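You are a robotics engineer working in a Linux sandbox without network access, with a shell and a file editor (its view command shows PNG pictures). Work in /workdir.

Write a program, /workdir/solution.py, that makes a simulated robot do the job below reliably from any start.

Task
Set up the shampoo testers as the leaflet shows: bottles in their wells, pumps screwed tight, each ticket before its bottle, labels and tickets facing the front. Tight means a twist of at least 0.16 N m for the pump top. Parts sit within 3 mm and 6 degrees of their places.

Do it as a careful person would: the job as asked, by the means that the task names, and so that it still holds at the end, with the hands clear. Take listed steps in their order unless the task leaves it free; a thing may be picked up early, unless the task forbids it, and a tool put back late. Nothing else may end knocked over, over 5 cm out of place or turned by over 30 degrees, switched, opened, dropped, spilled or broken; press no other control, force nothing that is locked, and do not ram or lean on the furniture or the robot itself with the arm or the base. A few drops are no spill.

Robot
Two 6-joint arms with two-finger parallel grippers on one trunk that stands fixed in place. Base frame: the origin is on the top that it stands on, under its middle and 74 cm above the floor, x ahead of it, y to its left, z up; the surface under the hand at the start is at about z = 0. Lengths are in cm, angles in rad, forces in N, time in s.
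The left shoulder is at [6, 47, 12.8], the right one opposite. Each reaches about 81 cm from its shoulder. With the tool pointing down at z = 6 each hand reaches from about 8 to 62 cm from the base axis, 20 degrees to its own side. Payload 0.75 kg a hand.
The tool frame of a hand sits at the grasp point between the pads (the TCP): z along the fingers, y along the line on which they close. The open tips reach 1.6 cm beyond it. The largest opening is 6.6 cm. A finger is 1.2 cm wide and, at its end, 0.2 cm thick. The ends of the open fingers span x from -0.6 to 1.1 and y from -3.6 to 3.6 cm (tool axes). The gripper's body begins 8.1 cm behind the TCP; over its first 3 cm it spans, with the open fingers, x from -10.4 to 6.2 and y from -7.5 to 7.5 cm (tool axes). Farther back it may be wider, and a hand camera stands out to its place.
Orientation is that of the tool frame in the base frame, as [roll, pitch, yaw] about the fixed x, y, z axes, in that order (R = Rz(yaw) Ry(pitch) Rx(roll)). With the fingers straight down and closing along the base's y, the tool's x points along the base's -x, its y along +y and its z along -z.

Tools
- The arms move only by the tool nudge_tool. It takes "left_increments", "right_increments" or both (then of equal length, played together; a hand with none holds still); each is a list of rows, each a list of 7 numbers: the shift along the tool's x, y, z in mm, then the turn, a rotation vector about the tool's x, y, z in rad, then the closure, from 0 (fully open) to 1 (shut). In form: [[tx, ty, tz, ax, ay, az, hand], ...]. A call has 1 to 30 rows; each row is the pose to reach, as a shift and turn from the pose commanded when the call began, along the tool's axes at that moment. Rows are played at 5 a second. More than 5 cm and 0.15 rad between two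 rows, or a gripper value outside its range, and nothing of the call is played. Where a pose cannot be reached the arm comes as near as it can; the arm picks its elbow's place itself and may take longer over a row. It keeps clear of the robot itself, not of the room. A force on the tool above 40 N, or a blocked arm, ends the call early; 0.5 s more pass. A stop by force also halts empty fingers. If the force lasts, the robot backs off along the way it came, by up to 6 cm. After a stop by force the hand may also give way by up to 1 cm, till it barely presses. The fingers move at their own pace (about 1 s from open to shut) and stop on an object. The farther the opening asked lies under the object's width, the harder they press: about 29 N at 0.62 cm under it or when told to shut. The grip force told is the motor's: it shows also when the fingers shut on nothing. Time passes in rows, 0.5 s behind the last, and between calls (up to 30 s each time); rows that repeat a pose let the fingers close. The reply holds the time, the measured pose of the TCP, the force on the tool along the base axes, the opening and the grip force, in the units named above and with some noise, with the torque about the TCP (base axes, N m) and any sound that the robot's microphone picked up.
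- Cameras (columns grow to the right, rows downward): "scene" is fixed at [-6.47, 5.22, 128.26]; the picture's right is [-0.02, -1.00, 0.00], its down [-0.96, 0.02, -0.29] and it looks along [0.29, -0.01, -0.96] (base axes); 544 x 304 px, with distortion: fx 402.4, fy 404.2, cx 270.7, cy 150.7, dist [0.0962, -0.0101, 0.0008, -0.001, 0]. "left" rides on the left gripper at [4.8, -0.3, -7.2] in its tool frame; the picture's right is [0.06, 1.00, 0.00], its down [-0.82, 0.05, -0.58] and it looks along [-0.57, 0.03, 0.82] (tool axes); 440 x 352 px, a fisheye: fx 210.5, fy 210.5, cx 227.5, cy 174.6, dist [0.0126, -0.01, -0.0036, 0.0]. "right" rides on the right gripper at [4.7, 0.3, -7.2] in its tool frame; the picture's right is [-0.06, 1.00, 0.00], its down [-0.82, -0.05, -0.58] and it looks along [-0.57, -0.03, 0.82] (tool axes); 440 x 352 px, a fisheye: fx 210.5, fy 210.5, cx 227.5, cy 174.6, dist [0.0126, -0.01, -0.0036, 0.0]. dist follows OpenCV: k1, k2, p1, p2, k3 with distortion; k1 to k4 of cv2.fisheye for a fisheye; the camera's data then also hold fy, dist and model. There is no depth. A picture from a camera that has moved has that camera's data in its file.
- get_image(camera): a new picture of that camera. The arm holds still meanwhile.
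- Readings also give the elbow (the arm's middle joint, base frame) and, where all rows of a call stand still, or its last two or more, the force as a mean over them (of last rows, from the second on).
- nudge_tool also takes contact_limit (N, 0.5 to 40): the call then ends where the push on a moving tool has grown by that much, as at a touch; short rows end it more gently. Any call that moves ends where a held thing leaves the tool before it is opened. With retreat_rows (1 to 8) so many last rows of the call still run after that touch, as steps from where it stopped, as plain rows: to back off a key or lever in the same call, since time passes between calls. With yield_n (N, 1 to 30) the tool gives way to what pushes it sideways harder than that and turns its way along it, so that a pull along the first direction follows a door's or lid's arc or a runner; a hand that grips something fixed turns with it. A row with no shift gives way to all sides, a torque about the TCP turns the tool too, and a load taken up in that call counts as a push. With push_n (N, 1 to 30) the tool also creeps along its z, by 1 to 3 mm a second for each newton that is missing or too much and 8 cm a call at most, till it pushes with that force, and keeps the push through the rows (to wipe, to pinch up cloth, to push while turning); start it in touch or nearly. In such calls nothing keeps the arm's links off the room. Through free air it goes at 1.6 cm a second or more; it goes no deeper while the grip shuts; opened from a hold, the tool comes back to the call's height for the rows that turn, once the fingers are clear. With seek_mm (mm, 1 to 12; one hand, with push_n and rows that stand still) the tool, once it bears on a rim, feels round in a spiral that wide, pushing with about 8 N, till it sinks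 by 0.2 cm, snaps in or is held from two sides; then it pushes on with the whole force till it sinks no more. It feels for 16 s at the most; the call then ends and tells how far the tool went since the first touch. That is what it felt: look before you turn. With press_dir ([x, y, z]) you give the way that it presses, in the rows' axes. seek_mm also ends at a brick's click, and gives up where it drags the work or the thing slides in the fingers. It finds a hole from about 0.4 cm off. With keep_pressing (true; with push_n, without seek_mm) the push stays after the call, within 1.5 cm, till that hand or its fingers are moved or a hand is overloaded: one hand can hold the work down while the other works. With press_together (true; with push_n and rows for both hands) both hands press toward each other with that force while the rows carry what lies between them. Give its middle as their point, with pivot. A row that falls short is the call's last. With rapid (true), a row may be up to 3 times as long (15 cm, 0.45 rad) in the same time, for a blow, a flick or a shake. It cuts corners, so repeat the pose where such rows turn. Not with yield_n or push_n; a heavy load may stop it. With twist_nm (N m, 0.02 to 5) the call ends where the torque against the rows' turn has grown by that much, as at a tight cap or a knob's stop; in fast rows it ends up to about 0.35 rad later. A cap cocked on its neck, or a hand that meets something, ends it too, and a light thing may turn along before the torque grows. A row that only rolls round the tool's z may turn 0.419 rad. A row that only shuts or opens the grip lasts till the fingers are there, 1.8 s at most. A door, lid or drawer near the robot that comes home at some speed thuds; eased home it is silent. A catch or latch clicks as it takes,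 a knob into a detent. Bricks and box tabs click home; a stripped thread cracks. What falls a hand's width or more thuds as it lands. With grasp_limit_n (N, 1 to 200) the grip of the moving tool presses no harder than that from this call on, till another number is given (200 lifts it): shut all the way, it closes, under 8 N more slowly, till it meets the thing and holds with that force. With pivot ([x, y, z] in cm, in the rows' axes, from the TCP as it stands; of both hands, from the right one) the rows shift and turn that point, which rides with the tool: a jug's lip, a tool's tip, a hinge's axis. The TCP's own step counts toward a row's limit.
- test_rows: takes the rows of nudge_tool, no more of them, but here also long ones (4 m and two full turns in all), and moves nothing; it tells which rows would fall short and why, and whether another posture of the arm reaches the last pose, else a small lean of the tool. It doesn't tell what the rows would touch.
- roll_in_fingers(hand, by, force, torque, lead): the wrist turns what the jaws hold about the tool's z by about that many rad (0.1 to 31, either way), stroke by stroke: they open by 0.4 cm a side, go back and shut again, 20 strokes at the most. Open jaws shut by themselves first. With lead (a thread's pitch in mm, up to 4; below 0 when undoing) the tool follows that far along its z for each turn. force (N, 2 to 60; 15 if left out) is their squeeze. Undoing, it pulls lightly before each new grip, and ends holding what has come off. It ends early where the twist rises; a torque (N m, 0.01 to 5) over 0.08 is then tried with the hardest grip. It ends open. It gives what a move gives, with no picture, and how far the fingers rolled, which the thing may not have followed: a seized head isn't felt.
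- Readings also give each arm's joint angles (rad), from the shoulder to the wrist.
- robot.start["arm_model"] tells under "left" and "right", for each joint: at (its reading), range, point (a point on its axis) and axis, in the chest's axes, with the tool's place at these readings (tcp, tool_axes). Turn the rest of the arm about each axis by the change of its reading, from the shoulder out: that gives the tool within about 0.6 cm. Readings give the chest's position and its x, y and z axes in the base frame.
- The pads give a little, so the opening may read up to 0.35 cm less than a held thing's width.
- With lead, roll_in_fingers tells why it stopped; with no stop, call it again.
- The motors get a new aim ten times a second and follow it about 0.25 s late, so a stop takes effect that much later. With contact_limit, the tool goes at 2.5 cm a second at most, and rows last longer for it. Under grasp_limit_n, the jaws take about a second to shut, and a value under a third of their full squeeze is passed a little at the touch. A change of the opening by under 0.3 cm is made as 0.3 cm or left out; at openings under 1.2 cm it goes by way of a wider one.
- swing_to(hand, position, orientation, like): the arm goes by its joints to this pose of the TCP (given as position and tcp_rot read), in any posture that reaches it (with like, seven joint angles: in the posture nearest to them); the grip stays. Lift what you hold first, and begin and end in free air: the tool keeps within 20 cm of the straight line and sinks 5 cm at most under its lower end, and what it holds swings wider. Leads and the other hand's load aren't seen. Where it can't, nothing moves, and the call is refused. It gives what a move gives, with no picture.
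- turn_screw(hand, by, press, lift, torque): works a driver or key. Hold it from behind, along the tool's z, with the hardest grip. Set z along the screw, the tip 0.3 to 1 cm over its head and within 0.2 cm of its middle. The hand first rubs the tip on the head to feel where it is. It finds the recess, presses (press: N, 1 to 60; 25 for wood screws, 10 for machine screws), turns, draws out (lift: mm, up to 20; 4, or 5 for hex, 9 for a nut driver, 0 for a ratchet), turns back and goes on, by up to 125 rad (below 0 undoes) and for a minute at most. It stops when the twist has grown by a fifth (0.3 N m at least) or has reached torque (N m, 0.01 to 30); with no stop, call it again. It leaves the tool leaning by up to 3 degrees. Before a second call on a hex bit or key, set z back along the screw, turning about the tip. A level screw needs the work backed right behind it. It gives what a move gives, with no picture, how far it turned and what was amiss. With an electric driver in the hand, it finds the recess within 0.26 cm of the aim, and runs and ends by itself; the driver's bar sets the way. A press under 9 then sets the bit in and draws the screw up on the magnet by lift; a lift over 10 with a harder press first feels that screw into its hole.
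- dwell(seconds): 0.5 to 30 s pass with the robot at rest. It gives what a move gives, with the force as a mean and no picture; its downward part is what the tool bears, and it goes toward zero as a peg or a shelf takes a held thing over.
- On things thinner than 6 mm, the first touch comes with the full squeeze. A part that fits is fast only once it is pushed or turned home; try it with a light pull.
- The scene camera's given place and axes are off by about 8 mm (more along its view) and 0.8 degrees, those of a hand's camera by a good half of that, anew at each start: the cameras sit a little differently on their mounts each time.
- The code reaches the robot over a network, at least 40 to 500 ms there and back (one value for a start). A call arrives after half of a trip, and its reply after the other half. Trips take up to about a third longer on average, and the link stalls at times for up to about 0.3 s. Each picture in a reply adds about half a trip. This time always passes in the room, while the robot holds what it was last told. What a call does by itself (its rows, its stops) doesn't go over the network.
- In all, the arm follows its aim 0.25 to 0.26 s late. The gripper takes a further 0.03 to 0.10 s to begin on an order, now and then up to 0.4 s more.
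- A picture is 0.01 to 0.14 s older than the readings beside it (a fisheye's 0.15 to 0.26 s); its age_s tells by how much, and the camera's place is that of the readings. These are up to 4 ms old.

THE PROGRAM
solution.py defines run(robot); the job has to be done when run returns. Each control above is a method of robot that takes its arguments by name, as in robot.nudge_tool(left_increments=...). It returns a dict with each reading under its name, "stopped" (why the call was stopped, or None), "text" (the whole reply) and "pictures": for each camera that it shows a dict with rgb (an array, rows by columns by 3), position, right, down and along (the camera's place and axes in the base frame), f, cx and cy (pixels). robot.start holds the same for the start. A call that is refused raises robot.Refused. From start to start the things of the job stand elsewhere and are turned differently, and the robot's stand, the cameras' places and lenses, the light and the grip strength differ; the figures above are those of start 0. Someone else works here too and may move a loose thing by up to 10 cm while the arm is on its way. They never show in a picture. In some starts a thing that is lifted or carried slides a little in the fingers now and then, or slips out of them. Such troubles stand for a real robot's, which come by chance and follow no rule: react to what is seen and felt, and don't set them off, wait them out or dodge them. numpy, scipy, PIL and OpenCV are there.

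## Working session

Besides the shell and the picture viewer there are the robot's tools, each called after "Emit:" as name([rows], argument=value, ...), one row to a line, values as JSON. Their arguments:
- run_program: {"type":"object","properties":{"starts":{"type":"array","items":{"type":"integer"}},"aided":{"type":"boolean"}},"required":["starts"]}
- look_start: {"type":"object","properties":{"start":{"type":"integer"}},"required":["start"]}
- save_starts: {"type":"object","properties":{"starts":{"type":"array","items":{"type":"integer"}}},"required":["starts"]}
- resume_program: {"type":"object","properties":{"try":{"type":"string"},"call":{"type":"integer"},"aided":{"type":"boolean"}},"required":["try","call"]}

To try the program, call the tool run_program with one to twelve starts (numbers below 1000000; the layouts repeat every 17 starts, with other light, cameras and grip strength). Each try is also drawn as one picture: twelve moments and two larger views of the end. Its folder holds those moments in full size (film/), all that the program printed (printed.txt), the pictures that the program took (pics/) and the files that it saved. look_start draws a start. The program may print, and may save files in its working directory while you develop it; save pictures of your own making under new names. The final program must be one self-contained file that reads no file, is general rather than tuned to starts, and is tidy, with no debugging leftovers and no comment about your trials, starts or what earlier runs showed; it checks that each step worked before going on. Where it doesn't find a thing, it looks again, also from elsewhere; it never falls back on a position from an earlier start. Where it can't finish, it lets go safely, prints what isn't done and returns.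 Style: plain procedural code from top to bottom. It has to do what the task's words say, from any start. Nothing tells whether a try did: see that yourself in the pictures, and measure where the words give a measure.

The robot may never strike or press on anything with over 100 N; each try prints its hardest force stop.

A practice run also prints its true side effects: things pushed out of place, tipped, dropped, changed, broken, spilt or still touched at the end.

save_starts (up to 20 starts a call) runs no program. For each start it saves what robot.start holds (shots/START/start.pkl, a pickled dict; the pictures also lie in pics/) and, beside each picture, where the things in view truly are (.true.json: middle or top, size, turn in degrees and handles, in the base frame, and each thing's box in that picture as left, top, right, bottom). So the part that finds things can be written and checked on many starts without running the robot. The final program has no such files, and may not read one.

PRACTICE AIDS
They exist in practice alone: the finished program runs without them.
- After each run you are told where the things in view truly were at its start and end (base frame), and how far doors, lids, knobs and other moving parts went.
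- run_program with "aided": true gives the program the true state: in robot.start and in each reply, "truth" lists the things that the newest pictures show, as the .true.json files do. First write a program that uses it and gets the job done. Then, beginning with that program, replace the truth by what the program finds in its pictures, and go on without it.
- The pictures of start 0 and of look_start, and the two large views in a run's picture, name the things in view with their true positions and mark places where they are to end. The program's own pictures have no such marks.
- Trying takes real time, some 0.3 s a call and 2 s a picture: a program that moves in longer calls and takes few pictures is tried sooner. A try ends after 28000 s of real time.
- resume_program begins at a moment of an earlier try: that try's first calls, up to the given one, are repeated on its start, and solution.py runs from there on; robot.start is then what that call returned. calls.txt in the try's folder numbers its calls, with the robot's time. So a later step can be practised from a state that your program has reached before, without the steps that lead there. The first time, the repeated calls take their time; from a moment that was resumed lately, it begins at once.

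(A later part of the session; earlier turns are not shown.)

Emit:
run_program(starts=[159,160,161,162,163,164,165,166], aided=true)

```text
start 159: the program ran to its end; ended at 2023 s after 907 calls; force stops 0; side effects: none; picture: runs/063_start159/film.png
truly, at the start (base frame, cm): tester stand middle [35.8, 10.6, 1.7], turned -101.0 degrees; wild fig tester middle [34.4, 32.9, 5.3], turned -74.0 degrees; wild fig ticket middle [20.4, 9.0, 3.1], turned -95.0 degrees; olive leaf tester middle [47.2, 30.7, 5.3], turned -95.0 degrees; olive leaf ticket middle [19.9, 1.6, 3.1], turned -95.0 degrees; almond tester middle [17.5, 30.5, 5.3], turned -17.0 degrees; almond ticket middle [21.0, 16.5, 3.1], turned -95.0 degrees; pump top middle [13.4, -1.3, 1.3], turned -148.0 degrees; pump top middle [45.8, -24.9, 1.3], turned 156.0 degrees; pump top middle [59.3, -24.3, 1.3], turned -109.0 degrees; pump holder middle [44.2, -15.8, 4.9], turned -89.0 degrees; ticket rest middle [20.4, 9.0, 1.1], turned -95.0 degrees; lane divider middle [36.5, 47.0, 5.9], turned 0.0 degrees; leaflet middle [64.5, 11.6, 13.3], turned -87.0 degrees; divider rest middle [36.5, 47.0, 1.5], turned 0.0 degrees; new bud box middle [36.8, 58.2, 3.8], turned -93.0 degrees
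truly, at the end (base frame, cm): tester stand middle [35.8, 10.6, 1.7], turned -101.0 degrees; wild fig tester middle [39.2, 19.5, 6.1], turned -100.0 degrees; wild fig ticket middle [33.0, 20.6, 4.2], turned -101.0 degrees; olive leaf tester middle [37.5, 10.3, 6.1], turned -101.0 degrees; olive leaf ticket middle [31.2, 11.3, 4.2], turned -101.0 degrees; almond tester middle [35.7, 1.0, 6.1], turned -101.0 degrees; almond ticket middle [29.5, 2.0, 4.2], turned -101.0 degrees; pump top middle [36.0, 0.4, 7.6], turned 25.0 degrees; pump top middle [39.0, 20.2, 7.6], turned -158.0 degrees; pump top middle [36.8, 10.0, 7.6], turned -69.0 degrees; lane divider middle [36.5, 47.0, 5.9], turned 0.0 degrees; new bud box middle [28.0, 58.2, 3.8], turned 86.0 degrees; divider rest middle [36.5, 47.0, 1.5], turned 0.0 degrees; new bud box middle [36.8, 58.2, 3.8], turned -93.0 degrees; new bud box middle [45.6, 58.2, 3.8], turned -82.0 degrees; pump holder middle [44.2, -15.8, 4.9], turned -89.0 degrees
lt0]
 901  2011   see_nozzle True [1.06 0.44 0.  ] [-0.    0.02  9.42] yaw31 sum12.5 true[yaw32 top13.4 tilt0]
 901  2011  put_in_place pump 3 almond bottle
 901  2011   locate pump 3 -> True 
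 901  2011  tighten pump 3
 905  2017   look#156 stand:88/152 almond b:95/38 pump 3:77/24 est[9.37 1.70 0.86 yaw-0 tilt0] true[9.44 1.73 foot0.8 yaw0 tilt0]
 905  2017   see_nozzle True [0.96 0.37 0.  ] [0.01 0.03 9.3 ] yaw125 sum12.5 true[yaw126 top13.4 tilt0]
 905  2017  put_in_place fig ticket stand
 905  2017   locate fig ticket -> True 
 905  2017  put_in_place olive ticket stand
 905  2017   locate olive ticket -> True 
 905  2017  put_in_place almond ticket stand
 905  2017   locate almond ticket -> True 
The testers are set up.
VERDICT OK 2022s 907 calls fb 0.2/1/0 ft 0.2/0/0 fp 13.4 ob 0.0/0/0 ot 0.2/0/0 op 13.4 ab 0.1/0/0 at 0.2/0/0 ap 13.4
settles 75 err pct [0.12 0.16 0.24 0.55] calls 1.2 {'left': array([ 5., 11.,  6.,  3.,  2.,  7.]), 'right': array([ 6., 16.,  6.,  2.,  2.,  8.])}

start 160: the program ran to its end; ended at 1568 s after 811 calls; force stops 0; side effects: none; picture: runs/063_start160/film.png
truly, at the start (base frame, cm): tester stand middle [34.3, 19.7, 1.7], turned -93.0 degrees; wild fig tester middle [36.5, 46.1, 5.3], turned -89.0 degrees; wild fig ticket middle [18.5, 21.7, 3.1], turned -109.0 degrees; olive leaf tester middle [49.8, 43.4, 5.3], turned -86.0 degrees; olive leaf ticket middle [16.1, 14.7, 3.1], turned -109.0 degrees; almond tester middle [23.9, 40.5, 5.3], turned -12.0 degrees; almond ticket middle [21.0, 28.8, 3.1], turned -109.0 degrees; pump top middle [14.7, -4.1, 1.3], turned 7.0 degrees; pump top middle [28.5, -13.5, 1.3], turned -131.0 degrees; pump top middle [49.2, 21.3, 1.3], turned -18.0 degrees; pump holder middle [26.0, -2.8, 4.9], turned -99.0 degrees; lane divider middle [36.5, 57.0, 5.9], turned 0.0 degrees; ticket rest middle [18.5, 21.7, 1.1], turned -109.0 degrees; divider rest middle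 [36.5, 57.0, 1.5], turned 0.0 degrees; new bud box middle [28.0, 68.2, 3.8], turned 86.0 degrees; new bud box middle [36.8, 68.2, 3.8], turned -93.0 degrees
truly, at the end (base frame, cm): tester stand middle [34.3, 19.7, 1.7], turned -93.0 degrees; wild fig tester middle [36.6, 29.2, 6.1], turned -92.0 degrees; wild fig ticket middle [30.2, 29.5, 4.2], turned -93.0 degrees; olive leaf tester middle [36.2, 19.6, 6.1], turned -94.0 degrees; olive leaf ticket middle [29.7, 20.0, 4.2], turned -93.0 degrees; almond tester middle [35.6, 10.2, 6.1], turned -92.0 degrees; almond ticket middle [29.2, 10.4, 4.2], turned -93.0 degrees; pump top middle [36.0, 9.6, 7.6], turned 31.0 degrees; pump top middle [36.0, 20.3, 7.6], turned -164.0 degrees; pump top middle [37.0, 29.7, 7.6], turned 138.0 degrees; lane divider middle [36.5, 57.0, 5.9], turned 0.0 degrees; divider rest middle [36.5, 57.0, 1.5], turned 0.0 degrees; new bud box middle [28.0, 68.2, 3.8], turned 86.0 degrees; ticket rest middle [18.5, 21.8, 1.1], turned -109.0 degrees; new bud box middle [36.8, 68.2, 3.8], turned -93.0 degrees; new bud box middle [45.6, 68.2, 3.8], turned -82.0 degrees
0]
 805  1559   see_nozzle True [1.22 0.6  0.  ] [0.   0.   9.38] yaw-70 sum12.7 true[yaw-71 top13.4 tilt0]
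 805  1559  put_in_place pump 3 almond bottle
 805  1559   locate pump 3 -> True 
 805  1559  tighten pump 3
 809  1563   look#150 stand:89/193 almond b:95/39 pump 3:84/24 est[9.40 1.71 0.87 yaw1 tilt1] true[9.42 1.80 foot0.8 yaw1 tilt0]
 809  1563   see_nozzle True [1.05 0.35 0.  ] [ 0.01 -0.01  9.3 ] yaw123 sum12.6 true[yaw124 top13.4 tilt0]
 809  1563  put_in_place fig ticket stand
 809  1563   locate fig ticket -> True 
 809  1563  put_in_place olive ticket stand
 809  1563   locate olive ticket -> True 
 809  1563  put_in_place almond ticket stand
 809  1563   locate almond ticket -> True 
The testers are set up.
VERDICT OK 1568s 811 calls fb 0.1/1/0 ft 0.1/0/2 fp 13.4 ob 0.2/-1/0 ot 0.1/0/0 op 13.4 ab 0.1/1/0 at 0.1/0/0 ap 13.4
settles 74 err pct [0.11 0.16 0.26 0.56] calls 1.0 {'left': array([ 4., 10.,  9.,  2.,  3.,  4.]), 'right': array([ 4., 12., 11.,  2.,  3.,  7.])}

start 161: the program ran to its end; ended at 1343 s after 618 calls; force stops 0; side effects: none; picture: runs/063_start161/film.png
truly, at the start (base frame, cm): tester stand middle [34.8, 10.4, 1.7], turned -85.0 degrees; wild fig tester middle [33.8, 36.8, 5.3], turned -95.0 degrees; wild fig ticket middle [21.4, 6.4, 3.1], turned -95.0 degrees; olive leaf tester middle [45.5, 34.5, 5.3], turned -135.0 degrees; olive leaf ticket middle [20.7, -1.1, 3.1], turned -95.0 degrees; almond tester middle [20.8, 28.7, 5.3], turned 118.0 degrees; almond ticket middle [22.0, 13.9, 3.1], turned -95.0 degrees; pump top middle [28.8, -19.1, 1.3], turned -95.0 degrees; pump top middle [37.7, -8.6, 1.8], turned -51.0 degrees; pump top middle [45.0, -17.1, 1.3], turned 11.0 degrees; pump holder middle [37.7, -12.9, 4.9], turned -85.0 degrees; ticket rest middle [21.4, 6.4, 1.1], turned -95.0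 degrees; lane divider middle [36.5, 47.0, 5.9], turned 0.0 degrees; divider rest middle [36.5, 47.0, 1.5], turned 0.0 degrees; leaflet middle [65.5, 9.8, 13.3], turned -86.0 degrees; new bud box middle [36.8, 58.2, 3.8], turned -93.0 degrees
truly, at the end (base frame, cm): tester stand middle [34.8, 10.4, 1.7], turned -85.0 degrees; wild fig tester middle [35.8, 20.0, 6.1], turned -86.0 degrees; wild fig ticket middle [21.4, 6.4, 3.1], turned -95.0 degrees; olive leaf tester middle [36.7, 10.6, 6.1], turned -85.0 degrees; olive leaf ticket middle [20.7, -1.1, 3.1], turned -95.0 degrees; almond tester middle [37.4, 1.1, 6.1], turned -85.0 degrees; almond ticket middle [22.0, 13.9, 3.1], turned -95.0 degrees; pump top middle [36.5, 19.9, 7.6], turned 79.0 degrees; pump top middle [37.7, -8.6, 1.8], turned -52.0 degrees; pump top middle [36.7, 11.4, 7.6], turned 174.0 degrees; lane divider middle [36.5, 47.0, 5.9], turned 0.0 degrees; new bud box middle [28.0, 58.2, 3.8], turned 86.0 degrees; divider rest middle [36.5, 47.0, 1.5], turned 0.0 degrees; new bud box middle [36.8, 58.2, 3.8], turned -93.0 degrees; new bud box middle [45.6, 58.2, 3.8], turned -82.0 degrees; pump holder middle [37.7, -12.9, 4.9], turned -85.0 degrees
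 616  1308   look#114 stand:91/226 olive bo:91/39 pump 2:75/24 est[-0.09 1.94 0.91 yaw1 tilt1] true[-0.03 1.91 foot0.8 yaw-0 tilt0]
 616  1308   see_nozzle True [1.14 0.48 0.  ] [-0.    0.03  9.37] yaw-101 sum12.5 true[yaw-101 top13.4 tilt0]
 616  1308  put_in_place pump 3 almond bottle
 616  1308   locate pump 3 -> True 
 616  1308   plan_move pump 3 almond bottle -> None (37s)
 616  1308  put_in_place -> False 
 616  1308  put_in_place pump 1 almond bottle
 616  1308   locate pump 1 -> True 
 616  1308  put_in_place -> False 
 616  1308  put_in_place pump 2 almond bottle
 616  1308   locate pump 2 -> True 
 616  1308  put_in_place -> False 
Not done: putting a pump on the almond bottle, and all later steps.
VERDICT FAIL 1342s 618 calls fb 0.1/-1/0 ft 15.3/-10/0! fp 13.4 ob 0.2/0/0 ot 14.6/-10/0! op 13.4 ab 0.0/0/0 at 16.2/-10/0! ap None!
settles 49 err pct [0.11 0.16 0.21 0.57] calls 1.1 {'left': array([ 6., 13.,  9.,  2.,  2.,  6.]), 'right': array([ 8., 12.,  8.,  5.,  2.,  9.])}

start 162: the program ran to its end; ended at 1657 s after 848 calls; force stops 0; side effects: none; picture: runs/063_start162/film.png
truly, at the start (base frame, cm): tester stand middle [30.7, 18.4, 1.7], turned -97.0 degrees; wild fig tester middle [28.4, 46.9, 5.3], turned -95.0 degrees; wild fig ticket middle [13.2, 21.1, 3.1], turned -67.0 degrees; olive leaf tester middle [43.3, 40.7, 5.3], turned -147.0 degrees; olive leaf ticket middle [16.2, 14.3, 3.1], turned -67.0 degrees; almond tester middle [19.5, 44.0, 5.3], turned -25.0 degrees; almond ticket middle [10.3, 28.0, 3.1], turned -67.0 degrees; pump top middle [24.7, 3.8, 2.0], turned 62.0 degrees; pump top middle [39.0, 4.2, 1.3], turned 103.0 degrees; pump top middle [42.1, -11.0, 1.3], turned -38.0 degrees; lane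 divider middle [31.5, 57.0, 5.9], turned 0.0 degrees; divider rest middle [31.5, 57.0, 1.5], turned 0.0 degrees; ticket rest middle [13.2, 21.1, 1.1], turned -67.0 degrees; new bud box middle [23.0, 68.2, 3.8], turned 86.0 degrees; new bud box middle [31.8, 68.2, 3.8], turned -93.0 degrees
truly, at the end (base frame, cm): tester stand middle [30.7, 18.4, 1.7], turned -97.0 degrees; wild fig tester middle [33.6, 27.7, 6.1], turned -94.0 degrees; wild fig ticket middle [27.3, 28.2, 4.2], turned -97.0 degrees; olive leaf tester middle [32.5, 18.2, 6.1], turned -98.0 degrees; olive leaf ticket middle [26.2, 18.9, 4.2], turned -97.0 degrees; almond tester middle [31.4, 8.8, 6.1], turned -97.0 degrees; almond ticket middle [25.1, 9.6, 4.2], turned -97.0 degrees; pump top middle [34.0, 27.0, 7.6], turned 30.0 degrees; pump top middle [32.9, 18.8, 7.6], turned 151.0 degrees; pump top middle [31.9, 8.4, 7.6], turned 53.0 degrees; lane divider middle [31.5, 57.0, 5.9], turned 0.0 degrees; divider rest middle [31.5, 57.0, 1.5], turned 0.0 degrees; new bud box middle [23.0, 68.2, 3.8], turned 86.0 degrees; new bud box middle [31.8, 68.2, 3.8], turned -93.0 degrees; ticket rest middle [13.2, 21.6, 1.1], turned -67.0 degrees; new bud box middle [40.6, 68.2, 3.8], turned -82.0 degrees
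0]
 842  1649   see_nozzle True [1.28 0.48 0.  ] [-0.    0.04  9.38] yaw-110 sum12.4 true[yaw-112 top13.4 tilt0]
 842  1649  put_in_place pump 3 almond bottle
 842  1649   locate pump 3 -> True 
 842  1649  tighten pump 3
 846  1653   look#162 stand:85/152 almond b:95/38 pump 3:73/24 est[9.40 1.64 0.87 yaw-1 tilt0] true[9.44 1.86 foot0.8 yaw0 tilt0]
 846  1653   see_nozzle True [1.09 0.35 0.  ] [ 0.02 -0.01  9.25] yaw151 sum12.3 true[yaw150 top13.4 tilt0]
 846  1653  put_in_place fig ticket stand
 846  1653   locate fig ticket -> True 
 846  1653  put_in_place olive ticket stand
 846  1653   locate olive ticket -> True 
 846  1653  put_in_place almond ticket stand
 846  1653   locate almond ticket -> True 
The testers are set up.
VERDICT OK 1656s 848 calls fb 0.1/3/0 ft 0.2/0/2 fp 13.4 ob 0.1/-1/0 ot 0.1/0/0 op 13.4 ab 0.1/0/0 at 0.2/0/0 ap 13.4
settles 79 err pct [0.11 0.15 0.18 0.27] calls 0.7 {'left': array([5., 9., 7., 3., 2., 4.]), 'right': array([ 6., 13.,  6.,  1.,  2.,  6.])}

start 163: the program ran to its end; ended at 1693 s after 849 calls; force stops 0; side effects: none; picture: runs/063_start163/film.png
truly, at the start (base frame, cm): tester stand middle [41.9, 19.2, 1.7], turned -78.0 degrees; wild fig tester middle [36.1, 41.3, 5.3], turned -106.0 degrees; wild fig ticket middle [19.9, 21.2, 3.1], turned -89.0 degrees; olive leaf tester middle [46.9, 42.1, 5.3], turned -116.0 degrees; olive leaf ticket middle [20.0, 13.7, 3.1], turned -89.0 degrees; almond tester middle [26.6, 44.1, 5.3], turned -33.0 degrees; almond ticket middle [19.7, 28.7, 3.1], turned -89.0 degrees; pump top middle [22.3, -0.7, 1.6], turned 6.0 degrees; pump top middle [36.2, -14.3, 1.3], turned 116.0 degrees; pump top middle [15.4, 10.3, 1.9], turned -92.0 degrees; lane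 divider middle [36.5, 57.0, 5.9], turned 0.0 degrees; ticket rest middle [19.9, 21.2, 1.1], turned -89.0 degrees; divider rest middle [36.5, 57.0, 1.5], turned 0.0 degrees; new bud box middle [28.0, 68.2, 3.8], turned 86.0 degrees
truly, at the end (base frame, cm): tester stand middle [41.9, 19.2, 1.7], turned -78.0 degrees; wild fig tester middle [41.6, 28.9, 6.1], turned -79.0 degrees; wild fig ticket middle [35.4, 27.5, 4.2], turned -78.0 degrees; olive leaf tester middle [43.5, 19.7, 6.1], turned -79.0 degrees; olive leaf ticket middle [37.4, 18.2, 4.2], turned -78.0 degrees; almond tester middle [45.6, 10.3, 6.1], turned -78.0 degrees; almond ticket middle [39.4, 9.1, 4.2], turned -77.0 degrees; pump top middle [45.3, 11.0, 7.6], turned -156.0 degrees; pump top middle [42.3, 28.8, 7.6], turned 79.0 degrees; pump top middle [43.7, 20.4, 7.6], turned 169.0 degrees; lane divider middle [36.5, 57.0, 5.9], turned 0.0 degrees; divider rest middle [36.5, 57.0, 1.5], turned 0.0 degrees; new bud box middle [28.0, 68.2, 3.8], turned 86.0 degrees; ticket rest middle [19.7, 21.2, 1.1], turned -89.0 degrees; new bud box middle [36.8, 68.2, 3.8], turned -93.0 degrees; new bud box middle [45.6, 68.2, 3.8], turned -82.0 degrees
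]
 843  1682   see_nozzle True [1.42 0.55 0.  ] [-0.    0.03  9.28] yaw-111 sum12.4 true[yaw-113 top13.4 tilt0]
 843  1682  put_in_place pump 3 almond bottle
 843  1682   locate pump 3 -> True 
 843  1682  tighten pump 3
 847  1687   look#160 stand:92/162 almond b:95/38 pump 3:76/22 est[9.46 1.71 0.88 yaw-0 tilt0] true[9.47 1.77 foot0.8 yaw0 tilt0]
 847  1687   see_nozzle True [1.33 0.4  0.  ] [-0.02  0.    9.34] yaw-79 sum12.4 true[yaw-78 top13.4 tilt0]
 847  1687  put_in_place fig ticket stand
 847  1687   locate fig ticket -> True 
 847  1687  put_in_place olive ticket stand
 847  1687   locate olive ticket -> True 
 847  1687  put_in_place almond ticket stand
 847  1687   locate almond ticket -> True 
The testers are set up.
VERDICT OK 1693s 849 calls fb 0.1/-1/0 ft 0.0/0/3 fp 13.4 ob 0.2/-1/0 ot 0.1/0/0 op 13.4 ab 0.0/0/0 at 0.2/1/0 ap 13.4
settles 77 err pct [0.11 0.15 0.18 0.27] calls 0.9 {'left': array([7., 9., 7., 3., 2., 6.]), 'right': array([ 4., 12., 10.,  2.,  3.,  6.])}

start 164: the program ran to its end; ended at 2538 s after 1256 calls; force stops 0; side effects: none; picture: runs/063_start164/film.png
truly, at the start (base frame, cm): tester stand middle [36.9, 10.2, 1.7], turned -98.0 degrees; wild fig tester middle [36.1, 33.2, 5.3], turned -93.0 degrees; wild fig ticket middle [20.7, 17.3, 3.1], turned -110.0 degrees; olive leaf tester middle [44.0, 34.9, 5.3], turned -126.0 degrees; olive leaf ticket middle [18.2, 10.3, 3.1], turned -110.0 degrees; almond tester middle [17.0, 36.3, 5.3], turned -43.0 degrees; almond ticket middle [23.2, 24.4, 3.1], turned -110.0 degrees; pump top middle [46.0, -23.4, 1.3], turned -77.0 degrees; pump top middle [21.8, -19.7, 1.2], turned 106.0 degrees; pump top middle [46.2, -10.6, 1.3], turned -98.0 degrees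; pump holder middle [34.6, -13.2, 4.9], turned -98.0 degrees; ticket rest middle [20.7, 17.3, 1.1], turned -110.0 degrees; lane divider middle [36.5, 52.0, 5.9], turned 0.0 degrees; leaflet middle [64.2, 22.9, 13.3], turned -85.0 degrees; divider rest middle [36.5, 52.0, 1.5], turned 0.0 degrees
truly, at the end (base frame, cm): tester stand middle [44.5, 8.4, 1.7], turned -95.0 degrees; wild fig tester middle [47.0, 17.8, 6.1], turned -96.0 degrees; wild fig ticket middle [40.8, 18.1, 4.2], turned -95.0 degrees; olive leaf tester middle [46.2, 8.3, 6.1], turned -95.0 degrees; olive leaf ticket middle [39.9, 8.7, 4.2], turned -95.0 degrees; almond tester middle [45.4, -1.3, 6.1], turned -96.0 degrees; almond ticket middle [38.9, -0.7, 4.2], turned -95.0 degrees; pump top middle [47.0, 17.0, 7.6], turned -2.0 degrees; pump top middle [46.1, 9.0, 7.6], turned -179.0 degrees; pump top middle [45.7, -0.6, 7.6], turned 158.0 degrees; lane divider middle [36.5, 52.0, 5.9], turned 0.0 degrees; new bud box middle [28.0, 63.2, 3.8], turned 86.0 degrees; divider rest middle [36.5, 52.0, 1.5], turned 0.0 degrees; new bud box middle [36.8, 63.2, 3.8], turned -93.0 degrees; ticket rest middle [20.7, 17.4, 1.1], turned -110.0 degrees; new bud box middle [45.6, 63.2, 3.8], turned -82.0 degrees
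521   see_nozzle True [1.17 0.45 0.  ] [-0.   -0.    9.37] yaw-81 sum12.4 true[yaw-84 top13.4 tilt0]
1249  2521  put_in_place pump 3 almond bottle
1249  2521   locate pump 3 -> True 
1249  2521  tighten pump 3
1254  2533   look#224 stand:87/149 almond b:94/39 pump 3:81/24 est[9.55 1.85 0.87 yaw-1 tilt1] true[9.58 1.74 foot0.8 yaw-1 tilt0]
1254  2533   see_nozzle True [1.4  0.48 0.  ] [ 0.01 -0.02  9.33] yaw-106 sum12.5 true[yaw-107 top13.4 tilt0]
1254  2533  put_in_place fig ticket stand
1254  2533   locate fig ticket -> True 
1254  2533  put_in_place olive ticket stand
1254  2533   locate olive ticket -> True 
1254  2533  put_in_place almond ticket stand
1254  2533   locate almond ticket -> True 
The testers are set up.
VERDICT OK 2538s 1256 calls fb 0.1/-1/0 ft 0.2/0/0 fp 13.4 ob 0.1/0/0 ot 0.1/0/0 op 13.4 ab 0.1/-1/0 at 0.1/0/2 ap 13.4
settles 106 err pct [0.12 0.16 0.22 0.38] calls 1.3 {'left': array([ 7., 10.,  9.,  2.,  4.,  8.]), 'right': array([ 5., 17.,  6.,  4.,  2.,  5.])}

start 165: the program ran to its end; ended at 1709 s after 903 calls; force stops 0; side effects: none; picture: runs/063_start165/film.png
truly, at the start (base frame, cm): tester stand middle [33.7, -1.3, 1.7], turned -91.0 degrees; wild fig tester middle [36.3, 27.2, 5.3], turned -70.0 degrees; wild fig ticket middle [23.2, -2.6, 3.1], turned -88.0 degrees; olive leaf tester middle [48.1, 24.8, 5.3], turned -141.0 degrees; olive leaf ticket middle [23.4, -10.1, 3.1], turned -88.0 degrees; almond tester middle [28.9, 19.4, 5.3], turned -8.0 degrees; almond ticket middle [23.0, 4.9, 3.1], turned -88.0 degrees; pump top middle [22.6, -31.5, 1.5], turned 76.0 degrees; pump top middle [13.5, -17.0, 1.3], turned 171.0 degrees; pump top middle [48.0, 1.5, 1.3], turned 93.0 degrees; ticket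 rest middle [23.2, -2.6, 1.1], turned -88.0 degrees; pump holder middle [32.9, -28.1, 4.9], turned -93.0 degrees; lane divider middle [36.5, 37.0, 5.9], turned 0.0 degrees; leaflet middle [63.3, -4.8, 13.3], turned -94.0 degrees; divider rest middle [36.5, 37.0, 1.5], turned 0.0 degrees; new bud box middle [36.8, 48.2, 3.8], turned -93.0 degrees
truly, at the end (base frame, cm): tester stand middle [33.7, -1.3, 1.7], turned -91.0 degrees; wild fig tester middle [35.8, 8.1, 6.1], turned -93.0 degrees; wild fig ticket middle [29.4, 8.2, 4.2], turned -91.0 degrees; olive leaf tester middle [35.5, -1.4, 6.1], turned -91.0 degrees; olive leaf ticket middle [29.2, -1.2, 4.2], turned -91.0 degrees; almond tester middle [35.3, -10.9, 6.1], turned -91.0 degrees; almond ticket middle [29.0, -10.7, 4.2], turned -91.0 degrees; pump top middle [35.9, 8.9, 7.6], turned 167.0 degrees; pump top middle [35.7, -2.1, 7.6], turned 23.0 degrees; pump top middle [35.6, -10.3, 7.6], turned 155.0 degrees; new bud box middle [28.0, 48.2, 3.8], turned 86.0 degrees; new bud box middle [36.8, 48.2, 3.8], turned -93.0 degrees; lane divider middle [36.5, 37.0, 5.9], turned 0.0 degrees; divider rest middle [36.5, 37.0, 1.5], turned 0.0 degrees; pump holder middle [32.9, -28.1, 4.9], turned -93.0 degrees; new bud box middle [45.6, 48.2, 3.8], turned -82.0 degrees
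1701   see_nozzle True [1.27 0.5  0.  ] [-0.    0.02  9.44] yaw115 sum12.5 true[yaw114 top13.4 tilt0]
 897  1701  put_in_place pump 3 almond bottle
 897  1701   locate pump 3 -> True 
 897  1701  tighten pump 3
 901  1705   look#163 stand:87/154 almond b:96/38 pump 3:84/22 est[9.51 1.74 0.82 yaw-0 tilt0] true[9.57 1.77 foot0.8 yaw0 tilt0]
 901  1705   see_nozzle True [ 1.28  0.4  -3.  ] [-0.    0.03  9.34] yaw-109 sum12.3 true[yaw-114 top13.4 tilt0]
 901  1705  put_in_place fig ticket stand
 901  1705   locate fig ticket -> True 
 901  1705  put_in_place olive ticket stand
 901  1705   locate olive ticket -> True 
 901  1705  put_in_place almond ticket stand
 901  1705   locate almond ticket -> True 
The testers are set up.
VERDICT OK 1709s 903 calls fb 0.2/-2/0 ft 0.2/0/0 fp 13.4 ob 0.1/0/0 ot 0.2/0/0 op 13.4 ab 0.1/0/0 at 0.1/0/0 ap 13.4
settles 79 err pct [0.11 0.16 0.21 0.36] calls 1.4 {'left': array([ 6., 14.,  7.,  2.,  2.,  5.]), 'right': array([ 6., 16., 10.,  2.,  2.,  5.])}

start 166: the program ran to its end; ended at 1799 s after 872 calls; force stops 0; side effects: none; picture: runs/063_start166/film.png
truly, at the start (base frame, cm): tester stand middle [33.6, 9.9, 1.7], turned -90.0 degrees; wild fig tester middle [36.8, 31.3, 5.3], turned -51.0 degrees; wild fig ticket middle [19.9, 9.9, 3.1], turned -92.0 degrees; olive leaf tester middle [44.7, 30.6, 5.3], turned -36.0 degrees; olive leaf ticket middle [19.6, 2.4, 3.1], turned -92.0 degrees; almond tester middle [26.0, 38.7, 5.3], turned 74.0 degrees; almond ticket middle [20.2, 17.4, 3.1], turned -92.0 degrees; pump top middle [25.9, -12.6, 1.3], turned -33.0 degrees; pump top middle [28.0, -23.8, 0.8], turned -154.0 degrees; pump top middle [48.6, -6.5, 1.3], turned 51.0 degrees; pump holder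 middle [37.3, -15.3, 4.9], turned -90.0 degrees; lane divider middle [36.5, 47.0, 5.9], turned 0.0 degrees; divider rest middle [36.5, 47.0, 1.5], turned 0.0 degrees; ticket rest middle [19.9, 9.9, 1.1], turned -92.0 degrees; new bud box middle [36.8, 58.2, 3.8], turned -93.0 degrees; new bud box middle [45.6, 58.2, 3.8], turned -82.0 degrees
truly, at the end (base frame, cm): tester stand middle [33.6, 9.9, 1.7], turned -90.0 degrees; wild fig tester middle [35.4, 19.4, 6.1], turned -90.0 degrees; wild fig ticket middle [29.0, 19.4, 4.2], turned -90.0 degrees; olive leaf tester middle [35.3, 9.9, 6.1], turned -89.0 degrees; olive leaf ticket middle [29.0, 9.8, 4.2], turned -90.0 degrees; almond tester middle [35.3, 0.5, 6.1], turned -93.0 degrees; almond ticket middle [28.9, 0.5, 4.2], turned -90.0 degrees; pump top middle [35.2, 20.1, 7.6], turned -161.0 degrees; pump top middle [35.6, 1.1, 7.6], turned 156.0 degrees; pump top middle [35.7, 9.3, 7.6], turned 32.0 degrees; lane divider middle [36.5, 47.0, 5.9], turned 0.0 degrees; new bud box middle [28.0, 58.2, 3.8], turned 86.0 degrees; divider rest middle [36.5, 47.0, 1.5], turned 0.0 degrees; new bud box middle [36.8, 58.2, 3.8], turned -93.0 degrees; new bud box middle [45.6, 58.2, 3.8], turned -82.0 degrees; pump holder middle [37.3, -15.4, 4.9], turned -90.0 degrees
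866  1789   see_nozzle True [1.02 0.42 0.  ] [0.   0.05 9.3 ] yaw123 sum12.4 true[yaw122 top13.4 tilt0]
 866  1789  put_in_place pump 3 almond bottle
 866  1789   locate pump 3 -> True 
 866  1789  tighten pump 3
 870  1794   look#162 stand:88/199 almond b:94/38 pump 3:68/24 est[9.50 1.71 0.84 yaw-3 tilt1] true[9.40 1.70 foot0.8 yaw-3 tilt0]
 870  1794   see_nozzle True [1.04 0.35 0.  ] [-0.    0.01  9.34] yaw-112 sum12.5 true[yaw-114 top13.4 tilt0]
 870  1794  put_in_place fig ticket stand
 870  1794   locate fig ticket -> True 
 870  1794  put_in_place olive ticket stand
 870  1794   locate olive ticket -> True 
 870  1794  put_in_place almond ticket stand
 870  1794   locate almond ticket -> True 
The testers are set up.
VERDICT OK 1799s 872 calls fb 0.0/0/0 ft 0.0/0/0 fp 13.4 ob 0.1/1/0 ot 0.1/0/0 op 13.4 ab 0.1/-3/0 at 0.1/0/0 ap 13.4
settles 79 err pct [0.1  0.13 0.19 0.32] calls 0.8 {'left': array([ 5., 13.,  7.,  1.,  3.,  6.]), 'right': array([ 5., 14., 10.,  4.,  4.,  7.])}
```

```bash
cd /workdir && ls && cat solution.py && wc -l src/*.py tmp/final_v2.py
```

```text
__pycache__
anom.sh
b2.py
b3.py
b3h.py
b4.py
b4b.py
b5.py
b6.py
bench.py
build.py
chk.py
dbg.py
dev.py
drops.py
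e20.py
e21.py
e22.py
exp.py
exp2.py
final.py
harness.py
lib.py
lv.py
montage.py
multi.py
mv.py
p1.py
p2.py
p3.py
p4.py
pics
rl.sh
rp.py
runs
sheet.py
shots
show.py
showlog.py
solution.py
src
start0
sv.py
t1.py
t10.py
t11.py
t12.py
t13.py
t14.py
t15.py
t16.py
t17.py
t18.py
t19.py
t2.py
t20.py
t21.py
t22.py
t23.py
t24.py
t3.py
t30.py
t31.py
t32.py
t33.py
t34.py
t35.py
t36.py
t37.py
t38.py
t39.py
t4.py
t40.py
t41.py
t42.py
t43.py
t44.py
t45.py
t5.py
t50.py
t51.py
t52.py
t53.py
t54.py
t6.py
t7.py
t8.py
t9.py
tmp
topview.py
truth.py
vis0.py
import sys; sys.path.insert(0,'/workdir')
import harness, lib, drops
def run(robot):
    harness.main(robot, drops.full(2))
    92 src/a_geo.py
   146 src/b_shapes.py
    82 src/c_arm.py
   158 src/d_belief.py
   276 src/e_match.py
   184 src/f_room.py
   171 src/g_move.py
   225 src/h_plan.py
   152 src/i_find.py
   217 src/j_things.py
   241 src/k_look.py
   261 src/l_handle.py
   147 src/m_screw.py
    87 src/z_run.py
  2434 tmp/final_v2.py
  4873 total
```

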